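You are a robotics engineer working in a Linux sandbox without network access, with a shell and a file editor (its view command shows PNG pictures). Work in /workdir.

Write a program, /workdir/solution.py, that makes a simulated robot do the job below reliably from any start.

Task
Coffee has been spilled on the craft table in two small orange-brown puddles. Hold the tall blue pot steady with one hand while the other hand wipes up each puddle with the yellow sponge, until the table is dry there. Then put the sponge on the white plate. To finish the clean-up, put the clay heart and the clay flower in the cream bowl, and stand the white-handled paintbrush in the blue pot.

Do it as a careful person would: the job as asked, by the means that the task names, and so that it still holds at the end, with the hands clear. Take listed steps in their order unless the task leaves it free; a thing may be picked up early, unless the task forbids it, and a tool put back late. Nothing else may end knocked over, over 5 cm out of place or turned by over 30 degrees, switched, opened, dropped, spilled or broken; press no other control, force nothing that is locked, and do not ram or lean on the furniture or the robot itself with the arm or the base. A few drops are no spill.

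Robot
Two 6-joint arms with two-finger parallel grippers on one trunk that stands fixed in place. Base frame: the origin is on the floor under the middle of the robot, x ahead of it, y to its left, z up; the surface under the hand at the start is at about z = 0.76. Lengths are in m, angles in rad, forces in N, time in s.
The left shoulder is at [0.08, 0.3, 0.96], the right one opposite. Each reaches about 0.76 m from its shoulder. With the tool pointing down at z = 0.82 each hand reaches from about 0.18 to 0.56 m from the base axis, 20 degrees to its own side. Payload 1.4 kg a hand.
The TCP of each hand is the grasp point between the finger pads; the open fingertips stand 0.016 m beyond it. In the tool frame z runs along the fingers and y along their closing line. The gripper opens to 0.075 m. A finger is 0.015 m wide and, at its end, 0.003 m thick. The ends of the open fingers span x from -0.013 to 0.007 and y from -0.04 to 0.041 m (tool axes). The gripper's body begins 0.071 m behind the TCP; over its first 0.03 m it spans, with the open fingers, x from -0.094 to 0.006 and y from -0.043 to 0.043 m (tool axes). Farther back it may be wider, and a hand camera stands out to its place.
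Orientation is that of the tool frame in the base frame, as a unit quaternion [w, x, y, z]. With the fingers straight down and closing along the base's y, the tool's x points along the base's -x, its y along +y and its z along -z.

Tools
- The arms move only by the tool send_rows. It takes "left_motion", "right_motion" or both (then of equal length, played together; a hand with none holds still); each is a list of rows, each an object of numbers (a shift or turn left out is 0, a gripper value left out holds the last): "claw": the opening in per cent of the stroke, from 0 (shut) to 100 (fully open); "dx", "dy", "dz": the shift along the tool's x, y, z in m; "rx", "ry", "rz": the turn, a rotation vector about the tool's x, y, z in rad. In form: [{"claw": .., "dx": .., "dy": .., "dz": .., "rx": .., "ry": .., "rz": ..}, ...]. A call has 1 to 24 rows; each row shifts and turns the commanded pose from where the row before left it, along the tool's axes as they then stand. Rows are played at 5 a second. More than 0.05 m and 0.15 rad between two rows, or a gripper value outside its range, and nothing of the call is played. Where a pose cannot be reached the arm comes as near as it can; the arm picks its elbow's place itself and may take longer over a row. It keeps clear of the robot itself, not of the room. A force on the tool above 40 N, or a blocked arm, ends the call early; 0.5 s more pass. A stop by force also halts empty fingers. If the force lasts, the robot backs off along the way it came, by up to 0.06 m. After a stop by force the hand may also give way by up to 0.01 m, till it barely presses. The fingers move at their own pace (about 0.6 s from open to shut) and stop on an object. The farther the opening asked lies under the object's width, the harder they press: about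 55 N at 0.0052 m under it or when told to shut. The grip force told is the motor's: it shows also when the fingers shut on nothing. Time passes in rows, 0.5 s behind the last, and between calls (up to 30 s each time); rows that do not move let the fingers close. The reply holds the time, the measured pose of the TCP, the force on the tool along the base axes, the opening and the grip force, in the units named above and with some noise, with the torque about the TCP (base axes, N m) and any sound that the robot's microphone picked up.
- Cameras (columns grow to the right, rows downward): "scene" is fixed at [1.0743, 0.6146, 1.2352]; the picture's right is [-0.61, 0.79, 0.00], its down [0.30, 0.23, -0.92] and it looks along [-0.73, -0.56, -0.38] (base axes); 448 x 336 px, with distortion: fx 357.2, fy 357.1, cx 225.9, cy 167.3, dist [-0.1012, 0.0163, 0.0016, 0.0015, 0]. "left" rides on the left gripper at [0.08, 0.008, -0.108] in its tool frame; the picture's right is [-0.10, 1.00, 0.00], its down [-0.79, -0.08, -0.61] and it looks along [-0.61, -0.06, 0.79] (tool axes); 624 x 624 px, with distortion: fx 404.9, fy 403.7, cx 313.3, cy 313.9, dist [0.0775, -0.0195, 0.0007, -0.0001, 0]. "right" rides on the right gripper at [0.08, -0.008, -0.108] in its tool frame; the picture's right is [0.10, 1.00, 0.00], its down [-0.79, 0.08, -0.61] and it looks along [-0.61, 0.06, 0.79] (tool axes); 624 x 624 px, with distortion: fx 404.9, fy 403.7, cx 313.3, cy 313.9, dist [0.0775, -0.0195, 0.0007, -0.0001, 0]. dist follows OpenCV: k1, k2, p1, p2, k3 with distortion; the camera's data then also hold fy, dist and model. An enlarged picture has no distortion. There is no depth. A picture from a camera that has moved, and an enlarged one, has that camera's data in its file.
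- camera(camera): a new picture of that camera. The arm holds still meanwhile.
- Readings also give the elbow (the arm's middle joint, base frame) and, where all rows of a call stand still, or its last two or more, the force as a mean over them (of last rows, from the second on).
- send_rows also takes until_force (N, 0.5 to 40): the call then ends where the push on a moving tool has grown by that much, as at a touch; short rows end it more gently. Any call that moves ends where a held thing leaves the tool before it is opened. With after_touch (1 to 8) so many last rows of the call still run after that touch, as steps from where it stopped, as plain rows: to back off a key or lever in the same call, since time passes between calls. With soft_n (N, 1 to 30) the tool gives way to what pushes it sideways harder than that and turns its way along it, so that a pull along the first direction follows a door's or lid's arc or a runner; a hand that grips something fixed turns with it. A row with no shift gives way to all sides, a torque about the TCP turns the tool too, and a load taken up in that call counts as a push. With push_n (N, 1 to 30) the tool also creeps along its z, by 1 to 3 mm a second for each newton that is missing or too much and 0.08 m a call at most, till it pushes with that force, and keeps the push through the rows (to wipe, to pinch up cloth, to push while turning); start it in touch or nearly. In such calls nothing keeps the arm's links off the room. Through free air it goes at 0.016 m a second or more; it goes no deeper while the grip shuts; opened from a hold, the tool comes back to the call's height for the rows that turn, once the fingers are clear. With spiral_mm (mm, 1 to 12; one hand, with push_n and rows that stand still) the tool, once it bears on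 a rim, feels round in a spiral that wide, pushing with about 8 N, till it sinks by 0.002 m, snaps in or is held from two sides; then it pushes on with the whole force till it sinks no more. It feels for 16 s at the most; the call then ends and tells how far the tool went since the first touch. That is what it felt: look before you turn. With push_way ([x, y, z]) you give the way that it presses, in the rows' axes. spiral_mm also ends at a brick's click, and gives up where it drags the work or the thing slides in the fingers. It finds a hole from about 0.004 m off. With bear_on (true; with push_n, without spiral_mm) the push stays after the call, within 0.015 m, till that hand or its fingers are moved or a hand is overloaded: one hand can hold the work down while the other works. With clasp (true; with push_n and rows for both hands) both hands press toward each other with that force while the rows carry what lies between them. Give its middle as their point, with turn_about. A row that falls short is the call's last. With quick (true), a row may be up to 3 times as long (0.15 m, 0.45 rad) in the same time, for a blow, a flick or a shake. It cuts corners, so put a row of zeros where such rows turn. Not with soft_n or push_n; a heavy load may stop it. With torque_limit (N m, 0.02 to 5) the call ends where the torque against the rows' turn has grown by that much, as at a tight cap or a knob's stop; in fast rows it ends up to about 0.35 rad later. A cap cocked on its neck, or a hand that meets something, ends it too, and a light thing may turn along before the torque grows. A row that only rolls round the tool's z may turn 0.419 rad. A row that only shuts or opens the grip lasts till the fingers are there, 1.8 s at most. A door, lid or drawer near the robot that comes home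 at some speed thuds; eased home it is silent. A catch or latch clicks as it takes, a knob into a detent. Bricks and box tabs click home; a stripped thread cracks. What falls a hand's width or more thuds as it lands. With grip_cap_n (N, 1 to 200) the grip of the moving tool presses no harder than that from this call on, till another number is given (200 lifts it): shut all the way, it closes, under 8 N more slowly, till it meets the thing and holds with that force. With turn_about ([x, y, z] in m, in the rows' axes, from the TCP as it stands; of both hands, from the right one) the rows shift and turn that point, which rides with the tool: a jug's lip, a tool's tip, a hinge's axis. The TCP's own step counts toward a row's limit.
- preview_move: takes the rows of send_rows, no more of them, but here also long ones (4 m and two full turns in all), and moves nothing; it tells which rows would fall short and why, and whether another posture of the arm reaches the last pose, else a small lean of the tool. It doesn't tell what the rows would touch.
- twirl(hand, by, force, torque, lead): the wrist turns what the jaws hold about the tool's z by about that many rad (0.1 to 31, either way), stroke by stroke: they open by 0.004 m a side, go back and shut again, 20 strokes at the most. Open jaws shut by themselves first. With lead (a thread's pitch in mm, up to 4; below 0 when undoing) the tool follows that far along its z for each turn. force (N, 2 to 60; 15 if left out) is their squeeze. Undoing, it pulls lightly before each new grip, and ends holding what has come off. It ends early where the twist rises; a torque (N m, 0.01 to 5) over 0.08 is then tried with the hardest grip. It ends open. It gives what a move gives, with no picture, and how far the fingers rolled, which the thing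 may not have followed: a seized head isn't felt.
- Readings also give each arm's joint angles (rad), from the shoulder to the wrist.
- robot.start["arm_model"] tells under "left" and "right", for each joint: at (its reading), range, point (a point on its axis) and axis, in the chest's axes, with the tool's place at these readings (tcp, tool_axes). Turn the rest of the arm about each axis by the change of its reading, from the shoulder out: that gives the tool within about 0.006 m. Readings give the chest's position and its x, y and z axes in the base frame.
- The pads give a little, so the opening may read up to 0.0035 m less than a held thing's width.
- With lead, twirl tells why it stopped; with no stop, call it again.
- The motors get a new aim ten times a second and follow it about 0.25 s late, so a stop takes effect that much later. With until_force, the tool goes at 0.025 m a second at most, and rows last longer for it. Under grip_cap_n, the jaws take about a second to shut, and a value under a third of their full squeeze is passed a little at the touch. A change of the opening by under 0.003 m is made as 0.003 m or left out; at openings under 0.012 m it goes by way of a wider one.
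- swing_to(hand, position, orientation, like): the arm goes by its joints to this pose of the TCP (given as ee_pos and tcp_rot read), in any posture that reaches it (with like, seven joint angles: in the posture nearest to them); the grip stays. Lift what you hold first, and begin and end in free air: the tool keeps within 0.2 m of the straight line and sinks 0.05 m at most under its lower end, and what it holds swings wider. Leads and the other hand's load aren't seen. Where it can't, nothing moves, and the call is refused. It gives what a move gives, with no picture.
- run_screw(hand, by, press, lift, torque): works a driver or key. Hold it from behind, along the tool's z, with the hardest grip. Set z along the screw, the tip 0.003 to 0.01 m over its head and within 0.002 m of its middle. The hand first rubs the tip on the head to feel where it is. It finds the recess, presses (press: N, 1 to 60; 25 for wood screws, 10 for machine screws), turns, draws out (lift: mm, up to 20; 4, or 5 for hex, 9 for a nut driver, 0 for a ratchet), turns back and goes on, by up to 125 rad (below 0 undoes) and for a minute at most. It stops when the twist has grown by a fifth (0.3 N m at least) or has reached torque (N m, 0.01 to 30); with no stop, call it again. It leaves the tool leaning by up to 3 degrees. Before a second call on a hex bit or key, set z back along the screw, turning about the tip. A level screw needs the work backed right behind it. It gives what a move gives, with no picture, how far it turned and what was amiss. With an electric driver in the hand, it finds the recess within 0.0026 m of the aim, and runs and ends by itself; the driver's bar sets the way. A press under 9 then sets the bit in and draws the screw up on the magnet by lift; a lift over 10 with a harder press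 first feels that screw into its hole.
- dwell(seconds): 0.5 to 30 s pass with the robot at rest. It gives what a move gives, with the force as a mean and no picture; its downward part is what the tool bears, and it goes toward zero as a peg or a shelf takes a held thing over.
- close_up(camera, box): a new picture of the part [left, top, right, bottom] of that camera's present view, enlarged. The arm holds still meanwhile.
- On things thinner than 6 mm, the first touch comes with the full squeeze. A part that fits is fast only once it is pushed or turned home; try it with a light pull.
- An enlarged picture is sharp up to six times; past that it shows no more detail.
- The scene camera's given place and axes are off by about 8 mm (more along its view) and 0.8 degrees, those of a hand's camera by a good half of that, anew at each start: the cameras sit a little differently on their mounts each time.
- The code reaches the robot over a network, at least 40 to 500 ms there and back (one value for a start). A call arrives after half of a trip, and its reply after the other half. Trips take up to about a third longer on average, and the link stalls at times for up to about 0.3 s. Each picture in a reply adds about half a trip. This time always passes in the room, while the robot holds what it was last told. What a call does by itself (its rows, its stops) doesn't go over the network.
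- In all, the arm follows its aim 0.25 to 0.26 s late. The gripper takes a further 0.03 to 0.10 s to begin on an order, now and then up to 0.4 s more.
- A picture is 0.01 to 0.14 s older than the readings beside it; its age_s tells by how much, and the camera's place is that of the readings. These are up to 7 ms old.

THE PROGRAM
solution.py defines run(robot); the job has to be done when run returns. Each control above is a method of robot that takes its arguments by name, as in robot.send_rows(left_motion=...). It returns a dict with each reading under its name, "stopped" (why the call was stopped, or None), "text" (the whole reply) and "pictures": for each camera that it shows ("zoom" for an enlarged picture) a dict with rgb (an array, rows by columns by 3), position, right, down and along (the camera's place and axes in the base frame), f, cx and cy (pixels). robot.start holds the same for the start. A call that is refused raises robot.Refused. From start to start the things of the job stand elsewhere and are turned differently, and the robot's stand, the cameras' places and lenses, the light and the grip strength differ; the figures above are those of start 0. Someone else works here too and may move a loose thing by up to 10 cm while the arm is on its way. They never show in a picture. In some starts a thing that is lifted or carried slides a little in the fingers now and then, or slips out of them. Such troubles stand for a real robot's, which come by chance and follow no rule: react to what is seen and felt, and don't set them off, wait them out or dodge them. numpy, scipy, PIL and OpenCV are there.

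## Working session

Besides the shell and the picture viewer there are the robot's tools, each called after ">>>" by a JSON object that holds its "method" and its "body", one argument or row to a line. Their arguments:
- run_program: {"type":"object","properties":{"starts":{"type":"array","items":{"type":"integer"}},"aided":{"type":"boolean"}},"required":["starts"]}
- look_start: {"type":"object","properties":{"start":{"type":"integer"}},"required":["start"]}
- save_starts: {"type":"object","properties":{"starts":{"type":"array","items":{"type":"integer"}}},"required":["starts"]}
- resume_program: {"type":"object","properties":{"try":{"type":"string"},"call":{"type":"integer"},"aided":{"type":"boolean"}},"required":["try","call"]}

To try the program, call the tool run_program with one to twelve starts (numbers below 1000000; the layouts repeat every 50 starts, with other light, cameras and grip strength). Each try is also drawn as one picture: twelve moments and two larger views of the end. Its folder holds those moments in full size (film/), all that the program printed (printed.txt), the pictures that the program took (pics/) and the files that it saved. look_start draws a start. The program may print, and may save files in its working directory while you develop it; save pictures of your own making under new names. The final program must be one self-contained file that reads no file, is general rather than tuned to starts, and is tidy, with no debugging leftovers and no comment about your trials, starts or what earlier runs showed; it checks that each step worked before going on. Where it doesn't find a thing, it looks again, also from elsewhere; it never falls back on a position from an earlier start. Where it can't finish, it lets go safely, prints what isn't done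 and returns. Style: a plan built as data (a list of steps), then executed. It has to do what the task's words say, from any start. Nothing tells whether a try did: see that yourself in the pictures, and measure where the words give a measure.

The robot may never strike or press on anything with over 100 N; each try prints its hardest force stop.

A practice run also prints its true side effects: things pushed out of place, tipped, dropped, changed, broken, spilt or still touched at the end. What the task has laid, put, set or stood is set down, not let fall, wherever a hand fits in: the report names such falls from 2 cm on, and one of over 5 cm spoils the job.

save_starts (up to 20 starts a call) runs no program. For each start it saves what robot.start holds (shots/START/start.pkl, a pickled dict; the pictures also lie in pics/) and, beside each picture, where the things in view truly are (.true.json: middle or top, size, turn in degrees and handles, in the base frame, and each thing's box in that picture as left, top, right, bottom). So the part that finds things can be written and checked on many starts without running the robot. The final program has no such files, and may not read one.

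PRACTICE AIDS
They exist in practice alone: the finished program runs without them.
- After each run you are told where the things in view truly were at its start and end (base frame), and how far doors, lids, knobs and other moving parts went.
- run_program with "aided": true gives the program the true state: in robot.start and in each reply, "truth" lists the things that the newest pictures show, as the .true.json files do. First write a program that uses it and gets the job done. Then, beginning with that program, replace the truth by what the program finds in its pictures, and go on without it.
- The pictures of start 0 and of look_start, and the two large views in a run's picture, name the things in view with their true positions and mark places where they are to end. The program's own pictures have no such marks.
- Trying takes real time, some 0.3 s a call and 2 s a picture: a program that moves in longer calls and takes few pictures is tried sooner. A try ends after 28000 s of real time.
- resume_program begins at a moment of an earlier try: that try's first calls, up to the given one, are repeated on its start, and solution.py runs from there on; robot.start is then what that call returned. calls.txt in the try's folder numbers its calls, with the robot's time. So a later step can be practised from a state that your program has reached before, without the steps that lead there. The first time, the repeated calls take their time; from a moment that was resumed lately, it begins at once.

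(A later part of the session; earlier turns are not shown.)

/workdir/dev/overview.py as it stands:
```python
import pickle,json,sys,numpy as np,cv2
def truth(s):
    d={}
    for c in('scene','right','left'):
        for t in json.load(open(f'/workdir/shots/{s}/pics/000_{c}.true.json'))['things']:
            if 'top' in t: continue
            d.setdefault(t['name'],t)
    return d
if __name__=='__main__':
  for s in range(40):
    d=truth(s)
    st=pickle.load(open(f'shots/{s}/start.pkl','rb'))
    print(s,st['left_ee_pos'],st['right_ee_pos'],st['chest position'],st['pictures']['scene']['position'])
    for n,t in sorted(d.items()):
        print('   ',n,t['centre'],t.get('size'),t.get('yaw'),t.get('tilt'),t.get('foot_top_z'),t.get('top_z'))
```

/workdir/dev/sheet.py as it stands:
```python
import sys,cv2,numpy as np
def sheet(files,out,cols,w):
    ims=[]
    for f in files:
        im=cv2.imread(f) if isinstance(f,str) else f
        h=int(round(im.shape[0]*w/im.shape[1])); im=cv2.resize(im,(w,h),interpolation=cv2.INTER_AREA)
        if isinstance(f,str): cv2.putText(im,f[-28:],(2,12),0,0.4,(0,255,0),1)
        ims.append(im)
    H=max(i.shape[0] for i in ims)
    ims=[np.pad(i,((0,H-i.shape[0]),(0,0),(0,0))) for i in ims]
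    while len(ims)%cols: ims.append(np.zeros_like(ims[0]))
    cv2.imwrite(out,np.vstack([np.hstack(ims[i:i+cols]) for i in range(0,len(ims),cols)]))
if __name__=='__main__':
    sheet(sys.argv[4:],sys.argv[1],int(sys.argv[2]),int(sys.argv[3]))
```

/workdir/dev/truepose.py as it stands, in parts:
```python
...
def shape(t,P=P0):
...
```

>>> {"method": "run_program", "body": {
  "starts": [0,3,4,6,8,13,16,22,26,28,34,38],
  "aided": true
}}

```text
start 0: the program ran to its end; ended at 48 s after 25 calls; force stops 0; side effects: none; picture: runs/008_start0/film.png
truly, at the start (base frame, m): brush pot middle [0.402, -0.208, 0.808], turned 84.0 degrees; sponge middle [0.461, 0.083, 0.776]; side plate middle [0.417, 0.313, 0.77], turned 26.0 degrees; clay heart middle [0.59, -0.275, 0.766], turned 180.0 degrees; cereal bowl middle [0.439, -0.463, 0.794], turned -68.0 degrees; clay flower middle [0.556, -0.115, 0.777], turned -118.0 degrees; flat paintbrush middle [0.397, -0.325, 0.764], turned 177.0 degrees; brush pot top [0.402, -0.208, 0.764], turned 84.0 degrees
truly, at the end (base frame, m): brush pot middle [0.402, -0.208, 0.808], turned 84.0 degrees; sponge middle [0.461, 0.083, 0.776]; side plate middle [0.417, 0.313, 0.77], turned 26.0 degrees; clay heart middle [0.59, -0.275, 0.766], turned 180.0 degrees; cereal bowl middle [0.439, -0.463, 0.794], turned -68.0 degrees; clay flower middle [0.556, -0.115, 0.777], turned -118.0 degrees; flat paintbrush middle [0.397, -0.325, 0.764], turned 177.0 degrees; brush pot top [0.402, -0.208, 0.764], turned 84.0 degrees; tumbler middle [0.54, 0.66, 0.806], turned 180.0 degrees; red paint dish middle [0.55, -0.68, 0.773], turned 180.0 degrees; fine paintbrush middle [0.43, -0.783, 0.764], turned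 -89.0 degrees
truly, parts that move: silver bottle flip lid turns from 0 (shut) to 150 (open) degrees: -0 at the start, -0 to -0 on the way, -0 at the end; raw sienna bottle flip lid turns from 0 (shut) to 150 (open) degrees: 0 at the start, 0 to 0 on the way, 0 at the end; snow white bottle flip lid turns from 0 (shut) to 150 (open) degrees: -0 at the start, -0 to -0 on the way, -0 at the end

start 3: the program ran to its end; ended at 56 s after 25 calls; force stops 0; side effects: none; picture: runs/008_start3/film.png
truly, at the start (base frame, m): brush pot middle [0.565, -0.129, 0.808], turned -41.0 degrees; sponge middle [0.46, 0.152, 0.776]; side plate middle [0.413, 0.34, 0.77], turned -100.0 degrees; clay heart middle [0.59, -0.225, 0.766], turned 180.0 degrees; cereal bowl middle [0.389, -0.38, 0.794], turned -6.0 degrees; clay flower middle [0.558, -0.022, 0.777], turned 88.0 degrees; flat paintbrush middle [0.41, -0.182, 0.764], turned -156.0 degrees; brush pot top [0.565, -0.129, 0.764], turned -41.0 degrees; fine paintbrush middle [0.43, -0.733, 0.764], turned -89.0 degrees; red paint dish middle [0.55, -0.63, 0.773], turned 180.0 degrees; wide paintbrush middle [0.47, -0.733, 0.764], turned -89.0 degrees
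truly, at the end (base frame, m): brush pot middle [0.565, -0.129, 0.808], turned -41.0 degrees; sponge middle [0.46, 0.152, 0.776]; side plate middle [0.413, 0.34, 0.77], turned -100.0 degrees; clay heart middle [0.59, -0.225, 0.766], turned 180.0 degrees; cereal bowl middle [0.389, -0.38, 0.794], turned -6.0 degrees; clay flower middle [0.558, -0.022, 0.777], turned 88.0 degrees; flat paintbrush middle [0.41, -0.182, 0.764], turned -156.0 degrees; brush pot top [0.565, -0.129, 0.764], turned -41.0 degrees; red paint dish middle [0.55, -0.63, 0.773], turned 180.0 degrees; fine paintbrush middle [0.43, -0.733, 0.764], turned -89.0 degrees; blue paint dish middle [0.55, -0.715, 0.773], turned 180.0 degrees; wide paintbrush middle [0.47, -0.733, 0.764], turned -89.0 degrees; blank canvas middle [0.73, -0.56, 0.768], turned -92.0 degrees
truly, parts that move: left table drawer slides from 0 (shut) to 330 (open) mm: 0 at the start, 0 to 0 on the way, 0 at the end; right table drawer slides from 0 (shut) to 330 (open) mm: 0 at the start, 0 to 0 on the way, 0 at the end; silver bottle flip lid turns from 0 (shut) to 150 (open) degrees: -0 at the start, -0 to -0 on the way, -0 at the end; raw sienna bottle flip lid turns from 0 (shut) to 150 (open) degrees: 0 at the start, 0 to 0 on the way, 0 at the end

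start 4: the program ran to its end; ended at 58 s after 25 calls; force stops 0; side effects: none; picture: runs/008_start4/film.png
truly, at the start (base frame, m): brush pot middle [0.472, -0.16, 0.808], turned 76.0 degrees; sponge middle [0.481, 0.134, 0.776]; side plate middle [0.465, 0.313, 0.77], turned -169.0 degrees; clay heart middle [0.64, -0.225, 0.766], turned 180.0 degrees; cereal bowl middle [0.487, -0.366, 0.794], turned 86.0 degrees; clay flower middle [0.631, -0.13, 0.777], turned 180.0 degrees; flat paintbrush middle [0.563, -0.124, 0.764], turned 88.0 degrees; brush pot top [0.472, -0.16, 0.764], turned 76.0 degrees; fine paintbrush middle [0.48, -0.733, 0.764], turned -89.0 degrees
truly, at the end (base frame, m): brush pot middle [0.472, -0.16, 0.808], turned 76.0 degrees; sponge middle [0.481, 0.134, 0.776]; side plate middle [0.465, 0.313, 0.77], turned -169.0 degrees; clay heart middle [0.64, -0.225, 0.766], turned 180.0 degrees; cereal bowl middle [0.487, -0.366, 0.794], turned 86.0 degrees; clay flower middle [0.631, -0.13, 0.777], turned 180.0 degrees; flat paintbrush middle [0.563, -0.124, 0.764], turned 88.0 degrees; brush pot top [0.472, -0.16, 0.764], turned 76.0 degrees; left table drawer middle [0.58, 0.38, 0.653], slid to 0.0 (shut 0.0, open 0.33); red paint dish middle [0.6, -0.63, 0.773], turned 180.0 degrees; right table drawer middle [0.579, -0.34, 0.653], slid to 0.0 (shut 0.0, open 0.33); fine paintbrush middle [0.48, -0.733, 0.764], turned -89.0 degrees; tumbler middle [0.59, 0.71, 0.806], turned 180.0 degrees; wide paintbrush middle [0.52, -0.733, 0.764], turned -89.0 degrees; blue paint dish middle [0.6, -0.715, 0.773], turned 180.0 degrees
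truly, parts that move: right table drawer slides from 0 (shut) to 330 (open) mm: 0 at the start, 0 to 0 on the way, 0 at the end; silver bottle flip lid turns from 0 (shut) to 150 (open) degrees: -0 at the start, -0 to -0 on the way, -0 at the end; left table drawer slides from 0 (shut) to 330 (open) mm: 0 at the start, 0 to 0 on the way, 0 at the end

start 6: the program ran to its end; ended at 47 s after 25 calls; force stops 0; side effects: none; picture: runs/008_start6/film.png
truly, at the start (base frame, m): brush pot middle [0.455, -0.201, 0.808], turned -141.0 degrees; sponge middle [0.547, 0.09, 0.776]; side plate middle [0.548, 0.276, 0.77], turned 115.0 degrees; clay heart middle [0.69, -0.275, 0.766], turned 180.0 degrees; cereal bowl middle [0.542, -0.501, 0.794], turned 129.0 degrees; clay flower middle [0.66, -0.121, 0.777], turned 168.0 degrees; flat paintbrush middle [0.576, -0.36, 0.764], turned 176.0 degrees; brush pot top [0.455, -0.201, 0.764], turned -141.0 degrees
truly, at the end (base frame, m): brush pot middle [0.455, -0.201, 0.808], turned -141.0 degrees; sponge middle [0.547, 0.09, 0.776]; side plate middle [0.548, 0.276, 0.77], turned 115.0 degrees; clay heart middle [0.69, -0.275, 0.766], turned 180.0 degrees; cereal bowl middle [0.542, -0.501, 0.794], turned 129.0 degrees; clay flower middle [0.66, -0.121, 0.777], turned 168.0 degrees; flat paintbrush middle [0.576, -0.36, 0.764], turned 176.0 degrees; brush pot top [0.455, -0.201, 0.764], turned -141.0 degrees; right table drawer middle [0.629, -0.39, 0.653], slid to 0.0 (shut 0.0, open 0.33); tumbler middle [0.64, 0.66, 0.806], turned 180.0 degrees; left table drawer middle [0.629, 0.33, 0.653], slid to 0.0 (shut 0.0, open 0.33); red paint dish middle [0.65, -0.68, 0.773], turned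 180.0 degrees
truly, parts that move: right table drawer slides from 0 (shut) to 330 (open) mm: 0 at the start, 0 to 0 on the way, 0 at the end; left table drawer slides from 0 (shut) to 330 (open) mm: 0 at the start, 0 to 0 on the way, 0 at the end

start 8: the program ran to its end; ended at 49 s after 25 calls; force stops 0; side effects: none; picture: runs/008_start8/film.png
truly, at the start (base frame, m): brush pot middle [0.52, -0.106, 0.808], turned -37.0 degrees; sponge middle [0.548, 0.14, 0.776]; side plate middle [0.581, 0.423, 0.77], turned -53.0 degrees; clay heart middle [0.683, -0.211, 0.766], turned -38.0 degrees; cereal bowl middle [0.561, -0.377, 0.794], turned 166.0 degrees; clay flower middle [0.665, -0.065, 0.777], turned -114.0 degrees; flat paintbrush middle [0.472, -0.222, 0.764], turned 27.0 degrees; brush pot top [0.52, -0.106, 0.764], turned -37.0 degrees
truly, at the end (base frame, m): brush pot middle [0.52, -0.106, 0.808], turned -37.0 degrees; sponge middle [0.548, 0.14, 0.776]; side plate middle [0.581, 0.423, 0.77], turned -53.0 degrees; clay heart middle [0.683, -0.211, 0.766], turned -38.0 degrees; cereal bowl middle [0.561, -0.377, 0.794], turned 166.0 degrees; clay flower middle [0.665, -0.065, 0.777], turned -114.0 degrees; flat paintbrush middle [0.472, -0.222, 0.764], turned 27.0 degrees; brush pot top [0.52, -0.106, 0.764], turned -37.0 degrees; left table drawer middle [0.63, 0.38, 0.653], slid to 0.0 (shut 0.0, open 0.33); right table drawer middle [0.629, -0.34, 0.653], slid to 0.0 (shut 0.0, open 0.33); red paint dish middle [0.65, -0.63, 0.773], turned 180.0 degrees; fine paintbrush middle [0.53, -0.733, 0.764], turned -89.0 degrees; tumbler middle [0.64, 0.71, 0.806], turned 180.0 degrees
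truly, parts that move: right table drawer slides from 0 (shut) to 330 (open) mm: 0 at the start, 0 to 0 on the way, 0 at the end; left table drawer slides from 0 (shut) to 330 (open) mm: 0 at the start, 0 to 0 on the way, 0 at the end

start 13: the program ran to its end; ended at 59 s after 25 calls; force stops 0; side effects: none; picture: runs/008_start13/film.png
truly, at the start (base frame, m): brush pot middle [0.544, -0.135, 0.808], turned 77.0 degrees; sponge middle [0.549, 0.126, 0.776]; side plate middle [0.478, 0.426, 0.77], turned 5.0 degrees; clay heart middle [0.69, -0.225, 0.766], turned 180.0 degrees; cereal bowl middle [0.515, -0.345, 0.794], turned 80.0 degrees; clay flower middle [0.679, -0.022, 0.777], turned -74.0 degrees; flat paintbrush middle [0.537, -0.218, 0.764], turned -180.0 degrees; brush pot top [0.544, -0.135, 0.764], turned 77.0 degrees
truly, at the end (base frame, m): brush pot middle [0.544, -0.135, 0.808], turned 77.0 degrees; sponge middle [0.549, 0.126, 0.776]; side plate middle [0.478, 0.426, 0.77], turned 5.0 degrees; clay heart middle [0.69, -0.225, 0.766], turned 180.0 degrees; cereal bowl middle [0.515, -0.345, 0.794], turned 80.0 degrees; clay flower middle [0.679, -0.022, 0.777], turned -74.0 degrees; flat paintbrush middle [0.537, -0.218, 0.764], turned -180.0 degrees; brush pot top [0.544, -0.135, 0.764], turned 77.0 degrees; red paint dish middle [0.65, -0.63, 0.773], turned 180.0 degrees; left table drawer middle [0.629, 0.38, 0.653], slid to 0.0 (shut 0.0, open 0.33); right table drawer middle [0.629, -0.34, 0.653], slid to 0.0 (shut 0.0, open 0.33); tumbler middle [0.64, 0.71, 0.806], turned 180.0 degrees
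truly, parts that move: right table drawer slides from 0 (shut) to 330 (open) mm: 0 at the start, 0 to 0 on the way, 0 at the end; left table drawer slides from 0 (shut) to 330 (open) mm: 0 at the start, 0 to 0 on the way, 0 at the end

start 16: the program ran to its end; ended at 49 s after 25 calls; force stops 0; side effects: none; picture: runs/008_start16/film.png
truly, at the start (base frame, m): brush pot middle [0.586, -0.099, 0.808], turned 167.0 degrees; sponge middle [0.545, 0.156, 0.776]; side plate middle [0.614, 0.373, 0.77], turned 64.0 degrees; clay heart middle [0.63, -0.274, 0.766], turned -139.0 degrees; cereal bowl middle [0.63, -0.413, 0.794], turned -78.0 degrees; clay flower middle [0.681, -0.13, 0.777], turned 180.0 degrees; flat paintbrush middle [0.446, -0.202, 0.764], turned -87.0 degrees; brush pot top [0.586, -0.099, 0.764], turned 167.0 degrees
truly, at the end (base frame, m): brush pot middle [0.586, -0.099, 0.808], turned 167.0 degrees; sponge middle [0.545, 0.156, 0.776]; side plate middle [0.614, 0.373, 0.77], turned 64.0 degrees; clay heart middle [0.63, -0.274, 0.766], turned -139.0 degrees; cereal bowl middle [0.63, -0.413, 0.794], turned -78.0 degrees; clay flower middle [0.681, -0.13, 0.777], turned 180.0 degrees; flat paintbrush middle [0.446, -0.202, 0.764], turned -87.0 degrees; brush pot top [0.586, -0.099, 0.764], turned 167.0 degrees; left table drawer middle [0.63, 0.38, 0.653], slid to 0.0 (shut 0.0, open 0.33); right table drawer middle [0.629, -0.34, 0.653], slid to 0.0 (shut 0.0, open 0.33); red paint dish middle [0.65, -0.63, 0.773], turned 180.0 degrees; fine paintbrush middle [0.53, -0.733, 0.764], turned -89.0 degrees; tumbler middle [0.64, 0.71, 0.806], turned 180.0 degrees
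truly, parts that move: right table drawer slides from 0 (shut) to 330 (open) mm: 0 at the start, 0 to 0 on the way, 0 at the end; left table drawer slides from 0 (shut) to 330 (open) mm: 0 at the start, 0 to 0 on the way, 0 at the end

start 22: the program ran to its end; ended at 47 s after 25 calls; force stops 0; side effects: none; picture: runs/008_start22/film.png
truly, at the start (base frame, m): brush pot middle [0.55, -0.171, 0.808], turned 103.0 degrees; sponge middle [0.553, 0.081, 0.776]; side plate middle [0.497, 0.314, 0.77], turned 82.0 degrees; clay heart middle [0.69, -0.275, 0.766], turned 180.0 degrees; cereal bowl middle [0.621, -0.415, 0.794], turned 16.0 degrees; clay flower middle [0.678, -0.139, 0.777], turned -139.0 degrees; flat paintbrush middle [0.475, -0.289, 0.764], turned -97.0 degrees; brush pot top [0.55, -0.171, 0.764], turned 103.0 degrees
truly, at the end (base frame, m): brush pot middle [0.55, -0.171, 0.808], turned 103.0 degrees; sponge middle [0.553, 0.081, 0.776]; side plate middle [0.497, 0.314, 0.77], turned 82.0 degrees; clay heart middle [0.69, -0.275, 0.766], turned 180.0 degrees; cereal bowl middle [0.621, -0.415, 0.794], turned 16.0 degrees; clay flower middle [0.678, -0.139, 0.777], turned -139.0 degrees; flat paintbrush middle [0.475, -0.289, 0.764], turned -97.0 degrees; brush pot top [0.55, -0.171, 0.764], turned 103.0 degrees; right table drawer middle [0.629, -0.39, 0.653], slid to 0.0 (shut 0.0, open 0.33); tumbler middle [0.64, 0.66, 0.806], turned 180.0 degrees; left table drawer middle [0.63, 0.33, 0.653], slid to 0.0 (shut 0.0, open 0.33); red paint dish middle [0.65, -0.68, 0.773], turned 180.0 degrees
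truly, parts that move: right table drawer slides from 0 (shut) to 330 (open) mm: 0 at the start, 0 to 0 on the way, 0 at the end; left table drawer slides from 0 (shut) to 330 (open) mm: 0 at the start, 0 to 0 on the way, 0 at the end

start 26: the program ran to its end; ended at 54 s after 25 calls; force stops 0; side effects: none; picture: runs/008_start26/film.png
truly, at the start (base frame, m): brush pot middle [0.481, -0.293, 0.808], turned 32.0 degrees; sponge middle [0.436, 0.142, 0.776]; side plate middle [0.507, 0.379, 0.77], turned -81.0 degrees; clay heart middle [0.572, -0.231, 0.766], turned 93.0 degrees; cereal bowl middle [0.498, -0.433, 0.794], turned 89.0 degrees; clay flower middle [0.581, -0.13, 0.777], turned 180.0 degrees; flat paintbrush middle [0.512, -0.1, 0.764], turned -93.0 degrees; brush pot top [0.481, -0.293, 0.764], turned 32.0 degrees; fine paintbrush middle [0.43, -0.733, 0.764], turned -89.0 degrees; red paint dish middle [0.55, -0.63, 0.773], turned 180.0 degrees; wide paintbrush middle [0.47, -0.733, 0.764], turned -89.0 degrees
truly, at the end (base frame, m): brush pot middle [0.481, -0.293, 0.808], turned 32.0 degrees; sponge middle [0.436, 0.142, 0.776]; side plate middle [0.507, 0.379, 0.77], turned -81.0 degrees; clay heart middle [0.572, -0.231, 0.766], turned 93.0 degrees; cereal bowl middle [0.498, -0.433, 0.794], turned 89.0 degrees; clay flower middle [0.581, -0.13, 0.777], turned 180.0 degrees; flat paintbrush middle [0.512, -0.1, 0.764], turned -93.0 degrees; brush pot top [0.481, -0.293, 0.764], turned 32.0 degrees; red paint dish middle [0.55, -0.63, 0.773], turned 180.0 degrees; tumbler middle [0.54, 0.71, 0.806], turned 180.0 degrees; fine paintbrush middle [0.43, -0.733, 0.764], turned -89.0 degrees; blue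 paint dish middle [0.55, -0.715, 0.773], turned 180.0 degrees; wide paintbrush middle [0.47, -0.733, 0.764], turned -89.0 degrees; blank canvas middle [0.73, -0.56, 0.768], turned -92.0 degrees
truly, parts that move: left table drawer slides from 0 (shut) to 330 (open) mm: 0 at the start, 0 to 0 on the way, 0 at the end; right table drawer slides from 0 (shut) to 330 (open) mm: 0 at the start, 0 to 0 on the way, 0 at the end; silver bottle flip lid turns from 0 (shut) to 150 (open) degrees: -0 at the start, -0 to -0 on the way, -0 at the end; raw sienna bottle flip lid turns from 0 (shut) to 150 (open) degrees: 0 at the start, 0 to 0 on the way, 0 at the end

start 28: the program ran to its end; ended at 51 s after 25 calls; force stops 0; side effects: none; picture: runs/008_start28/film.png
truly, at the start (base frame, m): brush pot middle [0.534, -0.178, 0.808], turned 159.0 degrees; sponge middle [0.513, 0.094, 0.776]; side plate middle [0.547, 0.363, 0.77], turned 114.0 degrees; clay heart middle [0.596, -0.322, 0.766], turned -152.0 degrees; cereal bowl middle [0.571, -0.454, 0.794], turned 174.0 degrees; clay flower middle [0.631, -0.18, 0.777], turned 180.0 degrees; flat paintbrush middle [0.404, -0.286, 0.764], turned 70.0 degrees; brush pot top [0.534, -0.178, 0.764], turned 159.0 degrees
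truly, at the end (base frame, m): brush pot middle [0.534, -0.178, 0.808], turned 159.0 degrees; sponge middle [0.513, 0.094, 0.776]; side plate middle [0.547, 0.363, 0.77], turned 114.0 degrees; clay heart middle [0.596, -0.322, 0.766], turned -152.0 degrees; cereal bowl middle [0.571, -0.454, 0.794], turned 174.0 degrees; clay flower middle [0.631, -0.18, 0.777], turned 180.0 degrees; flat paintbrush middle [0.404, -0.286, 0.764], turned 70.0 degrees; brush pot top [0.534, -0.178, 0.764], turned 159.0 degrees; tumbler middle [0.59, 0.66, 0.806], turned 180.0 degrees; red paint dish middle [0.6, -0.68, 0.773], turned 180.0 degrees
truly, parts that move: left table drawer slides from 0 (shut) to 330 (open) mm: 0 at the start, 0 to 0 on the way, 0 at the end; right table drawer slides from 0 (shut) to 330 (open) mm: 0 at the start, 0 to 0 on the way, 0 at the end; silver bottle flip lid turns from 0 (shut) to 150 (open) degrees: -0 at the start, -0 to -0 on the way, -0 at the end; raw sienna bottle flip lid turns from 0 (shut) to 150 (open) degrees: 0 at the start, 0 to 0 on the way, 0 at the end

start 34: the program ran to its end; ended at 50 s after 25 calls; force stops 0; side effects: none; picture: runs/008_start34/film.png
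truly, at the start (base frame, m): brush pot middle [0.427, -0.148, 0.808], turned -106.0 degrees; sponge middle [0.455, 0.157, 0.776]; side plate middle [0.469, 0.408, 0.77], turned 23.0 degrees; clay heart middle [0.59, -0.225, 0.766], turned 180.0 degrees; cereal bowl middle [0.446, -0.283, 0.794], turned 89.0 degrees; clay flower middle [0.55, -0.123, 0.777], turned -7.0 degrees; flat paintbrush middle [0.337, -0.198, 0.764], turned 88.0 degrees; brush pot top [0.427, -0.148, 0.764], turned -106.0 degrees
truly, at the end (base frame, m): brush pot middle [0.427, -0.148, 0.808], turned -106.0 degrees; sponge middle [0.455, 0.157, 0.776]; side plate middle [0.469, 0.408, 0.77], turned 23.0 degrees; clay heart middle [0.59, -0.225, 0.766], turned 180.0 degrees; cereal bowl middle [0.446, -0.283, 0.794], turned 89.0 degrees; flat paintbrush middle [0.337, -0.198, 0.764], turned 88.0 degrees; brush pot top [0.427, -0.148, 0.764], turned -106.0 degrees; red paint dish middle [0.55, -0.63, 0.773], turned 180.0 degrees; tumbler middle [0.54, 0.71, 0.806], turned 180.0 degrees; fine paintbrush middle [0.43, -0.733, 0.764], turned -89.0 degrees; wide paintbrush middle [0.47, -0.733, 0.764], turned -89.0 degrees; blank canvas middle [0.73, -0.56, 0.768], turned -92.0 degrees
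truly, parts that move: right table drawer slides from 0 (shut) to 330 (open) mm: 0 at the start, 0 to 0 on the way, 0 at the end; raw sienna bottle flip lid turns from 0 (shut) to 150 (open) degrees: 0 at the start, 0 to 0 on the way, 0 at the end; silver bottle flip lid turns from 0 (shut) to 150 (open) degrees: -0 at the start, -0 to -0 on the way, -0 at the end

start 38: the program ran to its end; ended at 53 s after 25 calls; force stops 0; side effects: none; picture: runs/008_start38/film.png
truly, at the start (base frame, m): brush pot middle [0.563, -0.092, 0.808], turned 180.0 degrees; sponge middle [0.534, 0.138, 0.776]; side plate middle [0.554, 0.414, 0.77], turned -147.0 degrees; clay heart middle [0.69, -0.225, 0.766], turned 180.0 degrees; cereal bowl middle [0.595, -0.422, 0.794], turned 102.0 degrees; clay flower middle [0.658, -0.133, 0.777], turned -13.0 degrees; flat paintbrush middle [0.603, -0.299, 0.764], turned 1.0 degrees; brush pot top [0.563, -0.092, 0.764], turned 180.0 degrees
truly, at the end (base frame, m): brush pot middle [0.563, -0.092, 0.808], turned 180.0 degrees; sponge middle [0.534, 0.138, 0.776]; side plate middle [0.554, 0.414, 0.77], turned -147.0 degrees; clay heart middle [0.69, -0.225, 0.766], turned 180.0 degrees; cereal bowl middle [0.595, -0.422, 0.794], turned 102.0 degrees; clay flower middle [0.658, -0.133, 0.777], turned -13.0 degrees; flat paintbrush middle [0.603, -0.299, 0.764], turned 1.0 degrees; brush pot top [0.563, -0.092, 0.764], turned 180.0 degrees; left table drawer middle [0.63, 0.38, 0.653], slid to 0.0 (shut 0.0, open 0.33); right table drawer middle [0.629, -0.34, 0.653], slid to 0.0 (shut 0.0, open 0.33); red paint dish middle [0.65, -0.63, 0.773], turned 180.0 degrees; fine paintbrush middle [0.53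, -0.733, 0.764], turned -89.0 degrees; tumbler middle [0.64, 0.71, 0.806], turned 180.0 degrees
truly, parts that move: right table drawer slides from 0 (shut) to 330 (open) mm: 0 at the start, 0 to 0 on the way, 0 at the end; left table drawer slides from 0 (shut) to 330 (open) mm: 0 at the start, 0 to 0 on the way, 0 at the end
```

```bash
cd /workdir; mkdir -p parts; cat > parts/p1_kin.py <<'E'
"""Clean up the craft table: wipe the coffee, then put away sponge, clay pieces and brush.

The program first calibrates both arms from overlapping pictures of the table.  All
later poses are 4 x 4 matrices in that corrected base frame.  The job is the list PLAN
at the end of the file; each step looks, acts, and checks its own result.
"""
from dataclasses import dataclass, field, replace
from itertools import combinations, product

import cv2
import numpy as np
from scipy.optimize import least_squares
from scipy.spatial.transform import Rotation

# --------------------------------------------------------------------------- poses

TABLE = 0.76
SIDE = {"left": 1, "right": -1}
DEG = np.pi / 180


def turn(axis, angle):
    """Rotation about the axis 'x', 'y' or 'z'; an array of angles gives an array of poses."""
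    angle = np.asarray(angle, float)
    i, j = {"x": (1, 2), "y": (2, 0), "z": (0, 1)}[axis]
    pose = np.tile(np.eye(4), angle.shape + (1, 1))
    pose[..., i, i] = pose[..., j, j] = np.cos(angle)
    pose[..., j, i] = np.sin(angle)
    pose[..., i, j] = -np.sin(angle)
    return pose


def shift(x=0.0, y=0.0, z=0.0):
    way = np.stack(np.broadcast_arrays(x, y, z), -1)
    pose = np.tile(np.eye(4), way.shape[:-1] + (1, 1))
    pose[..., :3, 3] = way
    return pose


def make_pose(position, rotation):
    pose = shift(*position)
    pose[:3, :3] = rotation.as_matrix()
    return pose


def twist_pose(twist):
    return make_pose(twist[:3], Rotation.from_rotvec(twist[3:]))


def twist_between(a, b):
    """Shift and rotation vector that lead from pose a to pose b, in a's axes."""
    step = np.linalg.inv(a) @ b
    return np.r_[step[:3, 3], Rotation.from_matrix(step[:3, :3]).as_rotvec()]


def apply(pose, points):
    return points @ np.swapaxes(pose[..., :3, :3], -1, -2) + pose[..., None, :3, 3]


def at_height(xy, z):
    xy = np.asarray(xy, float)
    return np.concatenate([xy, np.broadcast_to(z, xy.shape[:-1])[..., None]], -1)


def heading(angle):
    return np.stack([np.cos(angle), np.sin(angle)], -1)


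def norm(vectors):
    return np.linalg.norm(vectors, axis=-1)


def wrap(angle, period=2 * np.pi):
    return (angle + period / 2) % period - period / 2


def tool_pose(position, yaw, tilt, bank=0.0, roll=0.0):
    """Fingers down and then swung forward by tilt, where forward is the heading yaw."""
    place = shift(*np.moveaxis(np.asarray(position, float), -1, 0))
    return place @ turn("z", yaw) @ turn("x", bank) @ turn("y", np.pi - tilt) @ turn("z", roll)


# ---------------------------------------------------------------------- kinematics
# Joint angles are kept with the right arm's signs for both arms.

SHOULDER = {hand: np.array([0.06, 0.3 * side, 0.96]) for hand, side in SIDE.items()}
SHOULDER_OUT, UPPER_ARM, FOREARM, WRIST_LINK = 0.02, 0.264, (0.245, 0.06), 0.074
WRIST_TO_TOOL = turn("y", np.pi / 2) @ shift(0.044, 0, 0.1663)
JOINT_LOW = np.array([-1.5, -1.536, 0.035, -1.536, 0.035, -2.059])
JOINT_HIGH = np.array([1.5, 2.059, 3.054, 1.536, 3.106, 2.059])
STRAIGHT_ELBOW = np.arctan2(FOREARM[1], FOREARM[0])


def link_frames(hand, q):
    """Frames at the elbow, the wrist's pitch joint, the wrist's centre and the tool."""
    q = np.moveaxis(q, -1, 0)
    elbow = (shift(*SHOULDER[hand]) @ turn("z", q[0]) @ shift(SHOULDER_OUT)
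             @ turn("y", q[1]) @ shift(z=UPPER_ARM))
    pitch = elbow @ turn("y", q[2] - np.pi / 2) @ shift(FOREARM[0], 0, FOREARM[1])
    wrist = pitch @ turn("y", q[3]) @ shift(WRIST_LINK)
    tool = wrist @ turn("z", np.pi / 2 - q[4]) @ turn("x", q[5]) @ WRIST_TO_TOOL
    return elbow, pitch, wrist, tool


def forward(hand, q):
    return link_frames(hand, q)[-1]


def inverse(hand, pose):
    """Joint angles for the pose; out of reach, the elbow comes out straight."""
    wrist = pose @ np.linalg.inv(WRIST_TO_TOOL)
    x, y, z = np.moveaxis(wrist[..., :3, 3] - SHOULDER[hand], -1, 0)
    base = np.arctan2(y, x)
    m = turn("z", -base) @ wrist
    pitch = np.arctan2(-m[..., 2, 0], m[..., 0, 0])
    out = np.hypot(x, y) - SHOULDER_OUT - WRIST_LINK * np.cos(pitch)
    up = z + WRIST_LINK * np.sin(pitch)
    fore = np.hypot(*FOREARM)
    cos = np.clip((out**2 + up**2 - UPPER_ARM**2 - fore**2) / (2 * UPPER_ARM * fore), -1, 1)
    bend = np.arccos(cos)
    shoulder = np.arctan2(out, up) - np.arctan2(fore * np.sin(bend), UPPER_ARM + fore * cos)
    elbow = bend + STRAIGHT_ELBOW
    return np.stack([base, shoulder, elbow, pitch - shoulder - elbow + np.pi / 2,
                     np.arccos(np.clip(m[..., 1, 0], -1, 1)),
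                     np.arctan2(-m[..., 1, 2], m[..., 1, 1])], -1)


def joint_room(q):
    """Angle left to the nearest joint limit, or to a nearly straight elbow."""
    room = np.minimum(q - JOINT_LOW, JOINT_HIGH - q).min(-1)
    return np.minimum(room, q[..., 2] - STRAIGHT_ELBOW - 0.4)


class ArmModel:
    """How an arm and its camera truly stand, against what the motors read.

    The values are six joint offsets, four sags under the arm's weight, the camera's
    shift and turn on its mount, and a shift of the whole arm.
    """
    EXPECTED = np.r_[np.zeros(6), 0.015, 0.01, 0.005, 0.008, np.zeros(9)]
    SPREAD = np.r_[0.006, 0.008, 0.008, 0.05, 0.05, 0.05, 0.01, 0.01, 0.004, 0.004,
                   [0.006] * 3, [0.007] * 3, 0.002, 0.002, 0.002]

    def __init__(self, hand, values=EXPECTED):
        self.hand, self.values = hand, values.copy()

    def joint_error(self, q):
        fore = q[..., 1] + q[..., 2] - np.pi / 2
        wrist = np.cos(fore + q[..., 3]) * np.sin(q[..., 4])
        elbow = 0.25 * np.cos(fore - STRAIGHT_ELBOW) + 0.085 * wrist
        loads = np.stack([0.4 * np.sin(q[..., 1]) + elbow, elbow, wrist,
                          np.cos(q[..., 4]) * np.sin(fore + q[..., 3])], -1)
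        error = np.zeros_like(q) + self.values[:6]
        error[..., 1:5] += loads * self.values[6:10]
        return error

    def pose(self, q):
        """The true tool pose at these readings."""
        return shift(*self.values[16:]) @ forward(self.hand, q + self.joint_error(q))

    def joints(self, pose):
        """The readings at which the tool truly has this pose."""
        q = inverse(self.hand, shift(*-self.values[16:]) @ pose)
        return q - self.joint_error(q)

    def mount(self):
        """The camera's pose in the tool frame."""
        side = SIDE[self.hand]
        axes = [[-0.0974 * side, 0.9952, 0.0], [-0.7873, -0.077 * side, -0.6117],
                [-0.6088, -0.0596 * side, 0.7911]]
        return make_pose(self.values[10:13] + [0.08, 0.0078 * side, -0.108],
                         Rotation.from_rotvec(self.values[13:16]) * Rotation.from_matrix(axes).inv())


E
cat > parts/p2_view.py <<'E'
# ------------------------------------------------------------------------ pictures

def blur(image, sigma):
    return cv2.GaussianBlur(np.asarray(image, np.float32), (0, 0), sigma)


def grow(mask, pixels):
    """The mask widened by so many pixels, or narrowed if the number is negative."""
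    disc = cv2.getStructuringElement(cv2.MORPH_ELLIPSE, (2 * abs(pixels) + 1,) * 2)
    return (cv2.dilate if pixels > 0 else cv2.erode)(mask.astype(np.uint8), disc) > 0


class Grid:
    """A patch of the table seen from above: rows run along x, columns along y."""

    def __init__(self, low, high, step):
        self.low, self.step = np.asarray(low, float), step
        self.xy = np.stack(np.meshgrid(*(np.arange(a, b, step) for a, b in zip(low, high)),
                                       indexing="ij"), -1)
        self.shape = self.xy.shape[:2]


class View:
    """A picture, the true pose of its camera, and the pixels that the hand leaves free."""

    def __init__(self, picture, hand=None):
        self.rgb, self.hand = np.ascontiguousarray(picture["rgb"]), hand
        self.focal = np.array([picture["f"], picture.get("fy", picture["f"])])
        self.centre = np.array([picture["cx"], picture["cy"]])
        self.dist = np.array(picture.get("dist", np.zeros(5)), float)
        axes = Rotation.from_matrix([picture["right"], picture["down"], picture["along"]]).inv()
        self.pose = make_pose(picture["position"], axes)
        self.free = np.ones(self.rgb.shape[:2], np.uint8)
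        if hand:
            self.joints = inverse(hand, self.pose @ np.linalg.inv(ArmModel(hand).mount()))

    def project(self, points):
        """Pixels of base-frame points; those far outside the lens's field go far off the picture."""
        x, y, z = np.moveaxis((points - self.pose[:3, 3]) @ self.pose[:3, :3], -1, 0)
        x, y = x / np.maximum(z, 1e-3), y / np.maximum(z, 1e-3)
        k1, k2, p1, p2, _ = self.dist
        r = np.minimum(x * x + y * y, 1.5)
        gain = 1 + k1 * r + k2 * r * r + np.clip(2 * (p1 * y + p2 * x), -0.01, 0.01)
        return np.stack([x * gain + p2 * r, y * gain + p1 * r], -1) * self.focal + self.centre

    def rays(self, pixels):
        """Directions in the camera's own axes."""
        lens = np.array([[self.focal[0], 0, self.centre[0]], [0, self.focal[1], self.centre[1]], [0, 0, 1]])
        flat = cv2.undistortPoints(np.array(pixels, float).reshape(-1, 1, 2), lens, self.dist)
        return at_height(flat[:, 0], 1.0)

    def footprint(self, points):
        """Length of a level surface at these points that one pixel covers."""
        way = self.pose[:3, 3] - points
        return (way**2).sum(-1) / np.maximum(way[..., 2], 1e-4) / self.focal[0]

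    def from_above(self, image, grid, z):
        """The image laid on the level plane z, and where that is really seen."""
        points = at_height(grid.xy, z)
        pixels = self.project(points).astype(np.float32)
        seen = cv2.remap(self.free, pixels, None, cv2.INTER_NEAREST) > 0
        steep = self.pose[2, 3] - z > 0.3 * norm(grid.xy - self.pose[:2, 3])
        flat = cv2.remap(image, pixels, None, cv2.INTER_LINEAR, borderMode=cv2.BORDER_REPLICATE)
        return flat, seen & steep & (self.footprint(points) < 0.003)


def meet_level(poses, rays, z):
    """Where rays, given in the axes of their cameras' poses, meet the level plane z."""
    way = (poses[..., :3, :3] @ rays[..., None])[..., 0]
    return poses[..., :2, 3] + way[..., :2] * ((z - poses[..., 2, 3]) / way[..., 2])[..., None]


# --------------------------------------------------------------------- calibration

OPEN_TIPS = np.array([[0.0065, -0.0395, 0.016], [0.0065, 0.0395, 0.016]])


def gripper_mask(views):
    """Pixels that stay dark and grey in all these views of one hand at one opening."""
    images = np.array([blur(view.rgb, 1) for view in views])
    dark = ((images.max(-1) < 125) & (np.ptp(images, axis=-1) < 36)).all(0)
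    _, labels = cv2.connectedComponents(grow(grow(dark, -1), 1).astype(np.uint8))
    low = labels[len(labels) * 2 // 3:]
    return np.isin(labels, 1 + np.flatnonzero(np.bincount(low.ravel())[1:] > 2000))


def fingertip_rays(view, mask):
    """Camera rays to the two open fingertips: the highest points of the gripper's mask."""
    mask = mask.copy()
    tips = []
    for _ in range(2):
        row = mask.any(1).argmax()
        first = mask[row].argmax()
        near = np.flatnonzero(mask[row:row + 2].any(0) & (abs(np.arange(mask.shape[1]) - first) < 12))
        tips.append([near.mean() if len(near) else 0, row - 0.5])
        mask[:, max(first - 110, 0):first + 110] = False
    return view.rays(sorted(tips))


def table_features(view):
    """Marks on the table in a view: places, descriptors, camera rays, and which are grey."""
    grid = Grid((0.28, -0.75), (0.86, 0.75), 0.001)
    flat, seen = view.from_above(view.rgb, grid, TABLE)

    def smooth(image, sigma):
        return blur(image * seen, sigma) / (blur(seen, sigma) + 1e-4)

    light = np.log(flat[..., 1:].mean(-1) + 10)
    detail = smooth(light, 1.2) - smooth(light, 6)
    detail *= seen / np.sqrt(smooth(detail**2, 10) + 1e-4)
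    grey = np.clip(128 + 45 * detail, 0, 255).astype(np.uint8)
    sift = cv2.SIFT_create(2500, contrastThreshold=0.02, edgeThreshold=15)
    spots = sorted({(*k.pt, max(k.size, 4)) for k in sift.detect(grey, grow(seen, -7).astype(np.uint8))})
    if len(spots) < 20:
        return None
    spots, descriptors = sift.compute(grey, [cv2.KeyPoint(*spot, 0) for spot in spots])
    cells = np.array([spot.pt[::-1] for spot in spots])
    xy = grid.low + cells * grid.step
    colour = blur(flat, 3)[tuple(cells.astype(int).T)]
    rays = (at_height(xy, TABLE) - view.pose[:3, 3]) @ view.pose[:3, :3]
    return xy, descriptors, rays, colour[:, 2] > 0.78 * colour[:, 0]


def match_views(views):
    """Marks seen in two views: both views' numbers, both rays, and whether the mark is grey."""
    features = [table_features(view) for view in views]
    matches = []
    for i, j in combinations([k for k, found in enumerate(features) if found], 2):
        (xy_a, desc_a, rays_a, grey), (xy_b, desc_b, rays_b, _) = features[i], features[j]
        near = (norm(xy_a[:, None] - xy_b) < 0.09).astype(np.uint8)
        pairs = np.array([(m[0].queryIdx, m[0].trainIdx)
                          for m in cv2.BFMatcher().knnMatch(desc_a, desc_b, 2, mask=near)
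                          if len(m) == 2 and m[0].distance < min(250, 0.72 * m[1].distance)])
        if len(pairs) < 15:
            continue
        _, agree = cv2.findHomography(xy_a[pairs[:, 0]], xy_b[pairs[:, 1]], cv2.RANSAC, 0.003)
        if agree is not None and agree.sum() >= 15:
            pairs = pairs[agree.ravel() > 0]
            matches += [(i, j, rays_a[a], rays_b[b], grey[a]) for a, b in pairs[::1 + len(pairs) // 120]]
    return [np.array(column) for column in zip(*matches)]


def fit_arms(views, matches, tips):
    """Arm models under which all views agree on the table, and the typical miss that is left."""
    first, second, rays_a, rays_b, grey = matches
    size = len(ArmModel.SPREAD)
    joints = np.array([view.joints for view in views])
    is_left = np.array([view.hand == "left" for view in views])[:, None, None]

    def models(x):
        return {hand: ArmModel(hand, ArmModel.EXPECTED + ArmModel.SPREAD * x[k * size:(k + 1) * size])
                for k, hand in enumerate(SIDE)}

    def misses(x):
        poses = np.where(is_left, *(model.pose(joints) @ model.mount() for model in models(x).values()))
        z = TABLE + grey * 0.004 * x[-1]            # the grey mat lies a little above the wood
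        return meet_level(poses[first], rays_a, z) - meet_level(poses[second], rays_b, z)

    def residuals(x, weight):
        parts = [x, (misses(x) * weight).ravel()]
        for hand, rays in tips.items():
            seen = meet_level(models(x)[hand].mount(), rays, OPEN_TIPS[:, 2])
            parts.append((seen - OPEN_TIPS[:, :2]).ravel() / 0.0004)
        return np.concatenate(parts)

    x = np.zeros(2 * size + 1)
    for scale in (0.1, 0.005, 0.002, 0.0015):
        weight = 1 / np.hypot(1, norm(misses(x)) / scale)[:, None] / 0.006
        x = least_squares(residuals, x, args=(weight,), max_nfev=6).x
    return models(x), np.median(norm(misses(x)))


E
cat > dev/lib.py <<'E'
import glob,sys,pickle,json,time,os
sys.path.insert(0,'/workdir/dev')
_src=''.join(open(f).read() for f in sorted(glob.glob('/workdir/parts/p*.py')))
open(f'/tmp/all_parts.py','w').write(_src)
exec(compile(_src,'/tmp/all_parts.py','exec'))
np.set_printoptions(precision=4,suppress=True,linewidth=190)
from overview import truth
from sheet import sheet
E
cat > dev/t_cal.py <<'E'
from lib import *
T=[]
for run in sorted(glob.glob('runs/008_*')):
    if not os.path.exists(run+'/m.pkl'):
        t0=time.time()
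        L=pickle.load(open(run+'/log.pkl','rb')); views=[];tips={}
        for h in SIDE:
            V=[(View(r['pictures'][h],h),r[h+'_grip_width']) for t,r,c in L if h in r['pictures']]
            for op in(0,1):
                g=[v for v,w in V if (w>.04)==op]; m=gripper_mask(g)
                for v in g: v.free=(~grow(m,6)).astype(np.uint8); v.free[520:]=0; v.width=.075*op
                views+=g
                if op: tips[h]=fingertip_rays(g[0],m)
        M=match_views(views); pickle.dump((views,M,tips),open(run+'/m.pkl','wb')); print('t',time.time()-t0)
    views,M,tips=pickle.load(open(run+'/m.pkl','rb'))
    for tp in({},tips):
        mod,res=fit_arms(views,M,tp)
        for h in SIDE:
            v=mod[h].values; e=(meet_level(mod[h].mount(),tips[h],.016)-OPEN_TIPS[:,:2]).ravel()*1e3
            if not tp: T.append(e)
            else: print(run[9:],h[0],len(M[0]),round(res*1e3,2),np.round(v[:6]/DEG,1),np.round(v[6:10],3),np.round(v[10:13]*1e3,1),np.round(v[13:16]/DEG,1),np.round(v[16:]*1e3,1),np.round(T[-2+(h=='right')],1))
    pickle.dump({h:m.values for h,m in mod.items()},open(run+'/cal.pkl','wb'))
print(np.mean(T[::2],0),np.mean(T[1::2],0),np.std(T,0))
E
time python3 dev/t_cal.py
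```

```text
t 15.86009931564331
start0 l 3908 1.21 [-0.5 -0.6 -0.2  1.9  0.5  3.2] [0.019 0.011 0.007 0.008] [-3.3 -2.6  5. ] [-0.3 -0.6 -0.2] [-1.8  0.9  1.4] [-0.9  0.1 -1.2  2.4]
start0 r 3908 1.21 [-0.1 -0.4 -0.1  3.6  0.8 -1.2] [0.017 0.013 0.01  0.008] [ 7.3 -3.9  3.4] [ 0.2 -0.1 -0.1] [ 1.8 -0.9  0.9] [-1.4 -1.4 -1.8  0.9]
t 14.727670192718506
start13 l 3704 1.4 [-0.5 -0.7 -0.4 -3.1 -1.   3.2] [0.016 0.005 0.004 0.009] [ 3.6 -1.8  2.6] [-0.2 -0.2  0. ] [-4.3  2.   1.3] [-0.6 -0.6 -0.7  0.8]
start13 r 3704 1.4 [-0.8 -0.9 -0.3 -1.5 -2.4 -1. ] [0.015 0.01  0.01  0.008] [-3.6  4.1  8.4] [0.2 0.1 0. ] [ 4.3 -2.   1.7] [-2.7 -2.7 -2.7  1.8]
t 13.630881071090698
start16 l 3910 1.39 [-0.8 -0.5 -0.3 -0.8  0.1 -2.5] [0.014 0.008 0.008 0.009] [2.3 0.4 1.5] [-0.3 -0.8 -0.1] [-3.6  1.4  1. ] [-1.3 -1.2 -1.4  0.9]
start16 r 3910 1.39 [-0.3 -0.5 -0.5  3.3  1.6  1.1] [0.018 0.01  0.01  0.007] [ 0.1 -1.6  2.3] [0.2 0.1 0.1] [ 3.6 -1.4  0.4] [-0.7 -0.9 -0.6  0.3]
t 14.16049861907959
start22 l 4645 1.58 [-0.6 -0.7 -0.2  0.9 -2.6 -1.6] [0.011 0.01  0.008 0.009] [ 5.4  1.6 -5.4] [-0.3 -0.1 -0.2] [-1.5  0.3  0.6] [-0.4 -0.3 -0.4  1.6]
start22 r 4645 1.58 [ 0.2 -0.7 -0.4  1.1 -0.6 -1.6] [0.017 0.009 0.009 0.007] [ 3.   3.8 -1.6] [ 0.  -0.2 -0. ] [ 1.5 -0.3  1.1] [-0.9 -1.3 -1.1  0.3]
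t 13.860140562057495
start26 l 3447 1.42 [-0.7 -0.4 -0.1  0.7  0.5  2.6] [0.009 0.009 0.008 0.009] [2.9 0.6 0.6] [-0.1 -0.2  0.3] [-4.7  0.6  0.3] [-0.9 -0.7 -0.   0.6]
start26 r 3447 1.42 [-0.8 -0.2  0.2  4.7 -0.9 -1.8] [0.011 0.015 0.013 0.007] [ 1.  -0.7 -5.3] [-0.2  0.   0.2] [ 4.7 -0.6  0.5] [-1.3 -1.9 -1.4 -0.2]
t 17.635317087173462
start28 l 4380 1.42 [-0.  -0.5 -0.1  2.1  0.5  0.6] [0.009 0.01  0.009 0.009] [ 5.2 -0.2  7.6] [-0.1  0.3 -0.2] [-0.1  2.   0.1] [-1.1 -0.8 -1.4  1.7]
start28 r 4380 1.42 [-0.  -0.6 -0.1  1.9 -1.1 -2.7] [0.014 0.012 0.01  0.008] [ 6.4 -1.4 -4.9] [0.2 0.  0.3] [ 0.1 -2.   0.9] [-1.4 -2.1 -1.  -0.2]
t 17.62063765525818
start3 l 3938 1.56 [ 0.7 -0.4 -0.1  2.8 -0.8 -1. ] [0.012 0.011 0.008 0.008] [ 3.9  5.5 -0.4] [-0.1 -0.1  0.2] [4.8 2.3 0.6] [-0.8 -1.1 -0.1  0.4]
start3 r 3938 1.56 [ 0.7 -0.9 -0.3 -1.7 -1.5 -0.3] [0.023 0.007 0.009 0.009] [-0.3  7.1  7.6] [-0.1 -0.1  0. ] [-4.8 -2.3  1.3] [-3.  -2.6 -3.1  1.2]
t 14.04186725616455
start34 l 3495 1.44 [ 0.2 -0.3 -0.4 -1.7  2.1  5. ] [0.013 0.007 0.007 0.009] [-4.6  0.4 -1.1] [-0.1 -0.1  0.2] [ 0.3 -1.4  1.8] [-1.4 -1.  -1.1  0.7]
start34 r 3495 1.44 [-0.1 -0.7 -0.7 -1.2  1.4 -2.5] [0.023 0.006 0.007 0.008] [ 6.4 -2.4 -4.5] [ 0.4 -0.4 -0.1] [-0.3  1.4  3. ] [-2.1 -0.9 -2.2  1.2]
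t 14.591374635696411
start38 l 4247 1.42 [ 0.2 -0.5 -0.1 -0.   2.8 -2.6] [0.015 0.009 0.008 0.009] [ 0.3 -7.5 -1.5] [ 0.2 -0.2 -0.1] [-4.2  5.2  0.1] [-1.3 -0.8 -1.7  1.1]
start38 r 4247 1.42 [-1.5 -0.4 -0.1  4.  -2.8  3.5] [0.02  0.013 0.012 0.009] [ 5.  -0.6 -7.3] [-0.3 -0.3 -0.2] [ 4.2 -5.2 -0.1] [-1.3 -0.3 -2.1  1.3]
t 14.56788182258606
start4 l 3301 1.58 [-0.2 -0.5 -0.3  0.6 -0.   2.8] [0.013 0.008 0.006 0.008] [ 6.1  1.4 -3.4] [-0.2 -0.   0.1] [ 0.3 -0.   1.2] [-0.5 -1.1 -0.2  0.5]
start4 r 3301 1.58 [ 0.3 -0.5 -0.3  1.2  0.5 -4.1] [0.012 0.008 0.008 0.008] [10.  -2.9  2.3] [ 0.3 -0.6 -0.1] [-0.3  0.   2. ] [-2.4 -0.9 -2.7  0.9]
t 13.703437328338623
start6 l 4347 1.23 [-0.9 -0.7 -0.2  1.7 -1.7 -0.7] [0.016 0.01  0.007 0.008] [ 3.2 -1.7 -1.7] [ 0.1 -0.3 -0.3] [-2.9 -0.3  1.1] [-0.2 -0.1 -0.7  1.5]
start6 r 4347 1.23 [-0.  -0.6  0.1  3.7  1.8  2.5] [0.012 0.015 0.01  0.007] [ 7.1  1.5 -0.3] [-0.1 -0.4  0.1] [2.9 0.3 0.7] [-1.5 -0.6 -1.2  1.1]
t 13.168278932571411
start8 l 4431 1.43 [-0.4 -0.6 -0.2  0.7 -0.6 -0.2] [0.012 0.009 0.007 0.009] [ 2.5 -2.9  2.1] [-0.4  0.   0.2] [-2.8  1.4  0.4] [-1.2 -0.9 -0.6  1.1]
start8 r 4431 1.43 [-0.5 -0.6 -0.3  2.8 -0.7  1.4] [0.014 0.01  0.009 0.008] [ 0.8 -2.4  5.1] [-0.1 -0.  -0.1] [ 2.8 -1.4  0.9] [-1.4 -1.2 -1.9  1.3]
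[-0.8739 -0.7071 -0.7884  1.1033] [-1.6623 -1.4061 -1.8148  0.814 ] [0.6748 0.6853 0.8248 0.6053]
real	3m24.004s
user	3m44.329s
sys	0m17.567s
```

```bash
cd /workdir; sed -i 's/OPEN_TIPS = .*/OPEN_TIPS = np.array([[0.0053, -0.0385, 0.016], [0.0053, 0.0385, 0.016]])/' parts/p2_view.py; cat >> dev/lib.py <<'E'
def load_views(run):
    views,M,tips=pickle.load(open(run+'/m.pkl','rb')); mod={h:ArmModel(h,v) for h,v in pickle.load(open(run+'/cal.pkl','rb')).items()}
    for v in views: v.pose=mod[v.hand].pose(v.joints)@mod[v.hand].mount()
    return views,mod
E
cat > dev/t_ov.py <<'E'
from lib import *
ims=[]
for s in(0,3,6,8,13,26):
    views,mod=load_views(f'runs/008_start{s}'); T=truth(s)
    for n,z,half,r,h in(('brush pot',.854,.06,.0355,'right'),('cereal bowl',.827,.1,.0745,'right'),('side plate',.779,.13,.0995,'left'),('sponge',.791,.07,.03,'left'),('clay heart',.772,.05,.02,'right'),('clay flower',.773,.05,.04,'right')):
        c=np.array(T[n]['centre'][:2]); g=Grid(c-half,c+half-1e-9,half/140); A=0;W=1e-9
        for v in views:
            if v.hand!=h: continue
            f,m=v.from_above(v.rgb,g,z); w=(m/v.footprint(at_height(g.xy,z))**3)[...,None]; A=A+f*w; W=W+w
        im=(A/W).astype(np.uint8)[...,::-1].copy()
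        if 'clay' in n: im=cv2.warpAffine(im,cv2.getRotationMatrix2D((140,140),-T[n]['yaw'],1),(280,280))
        cv2.circle(im,(140,140),int(r/g.step),(0,0,255),1,cv2.LINE_AA); ims.append(im)
sheet(ims,'out/a.jpg',6,250)
E
python3 dev/t_ov.py
```

```text
(no output)
```

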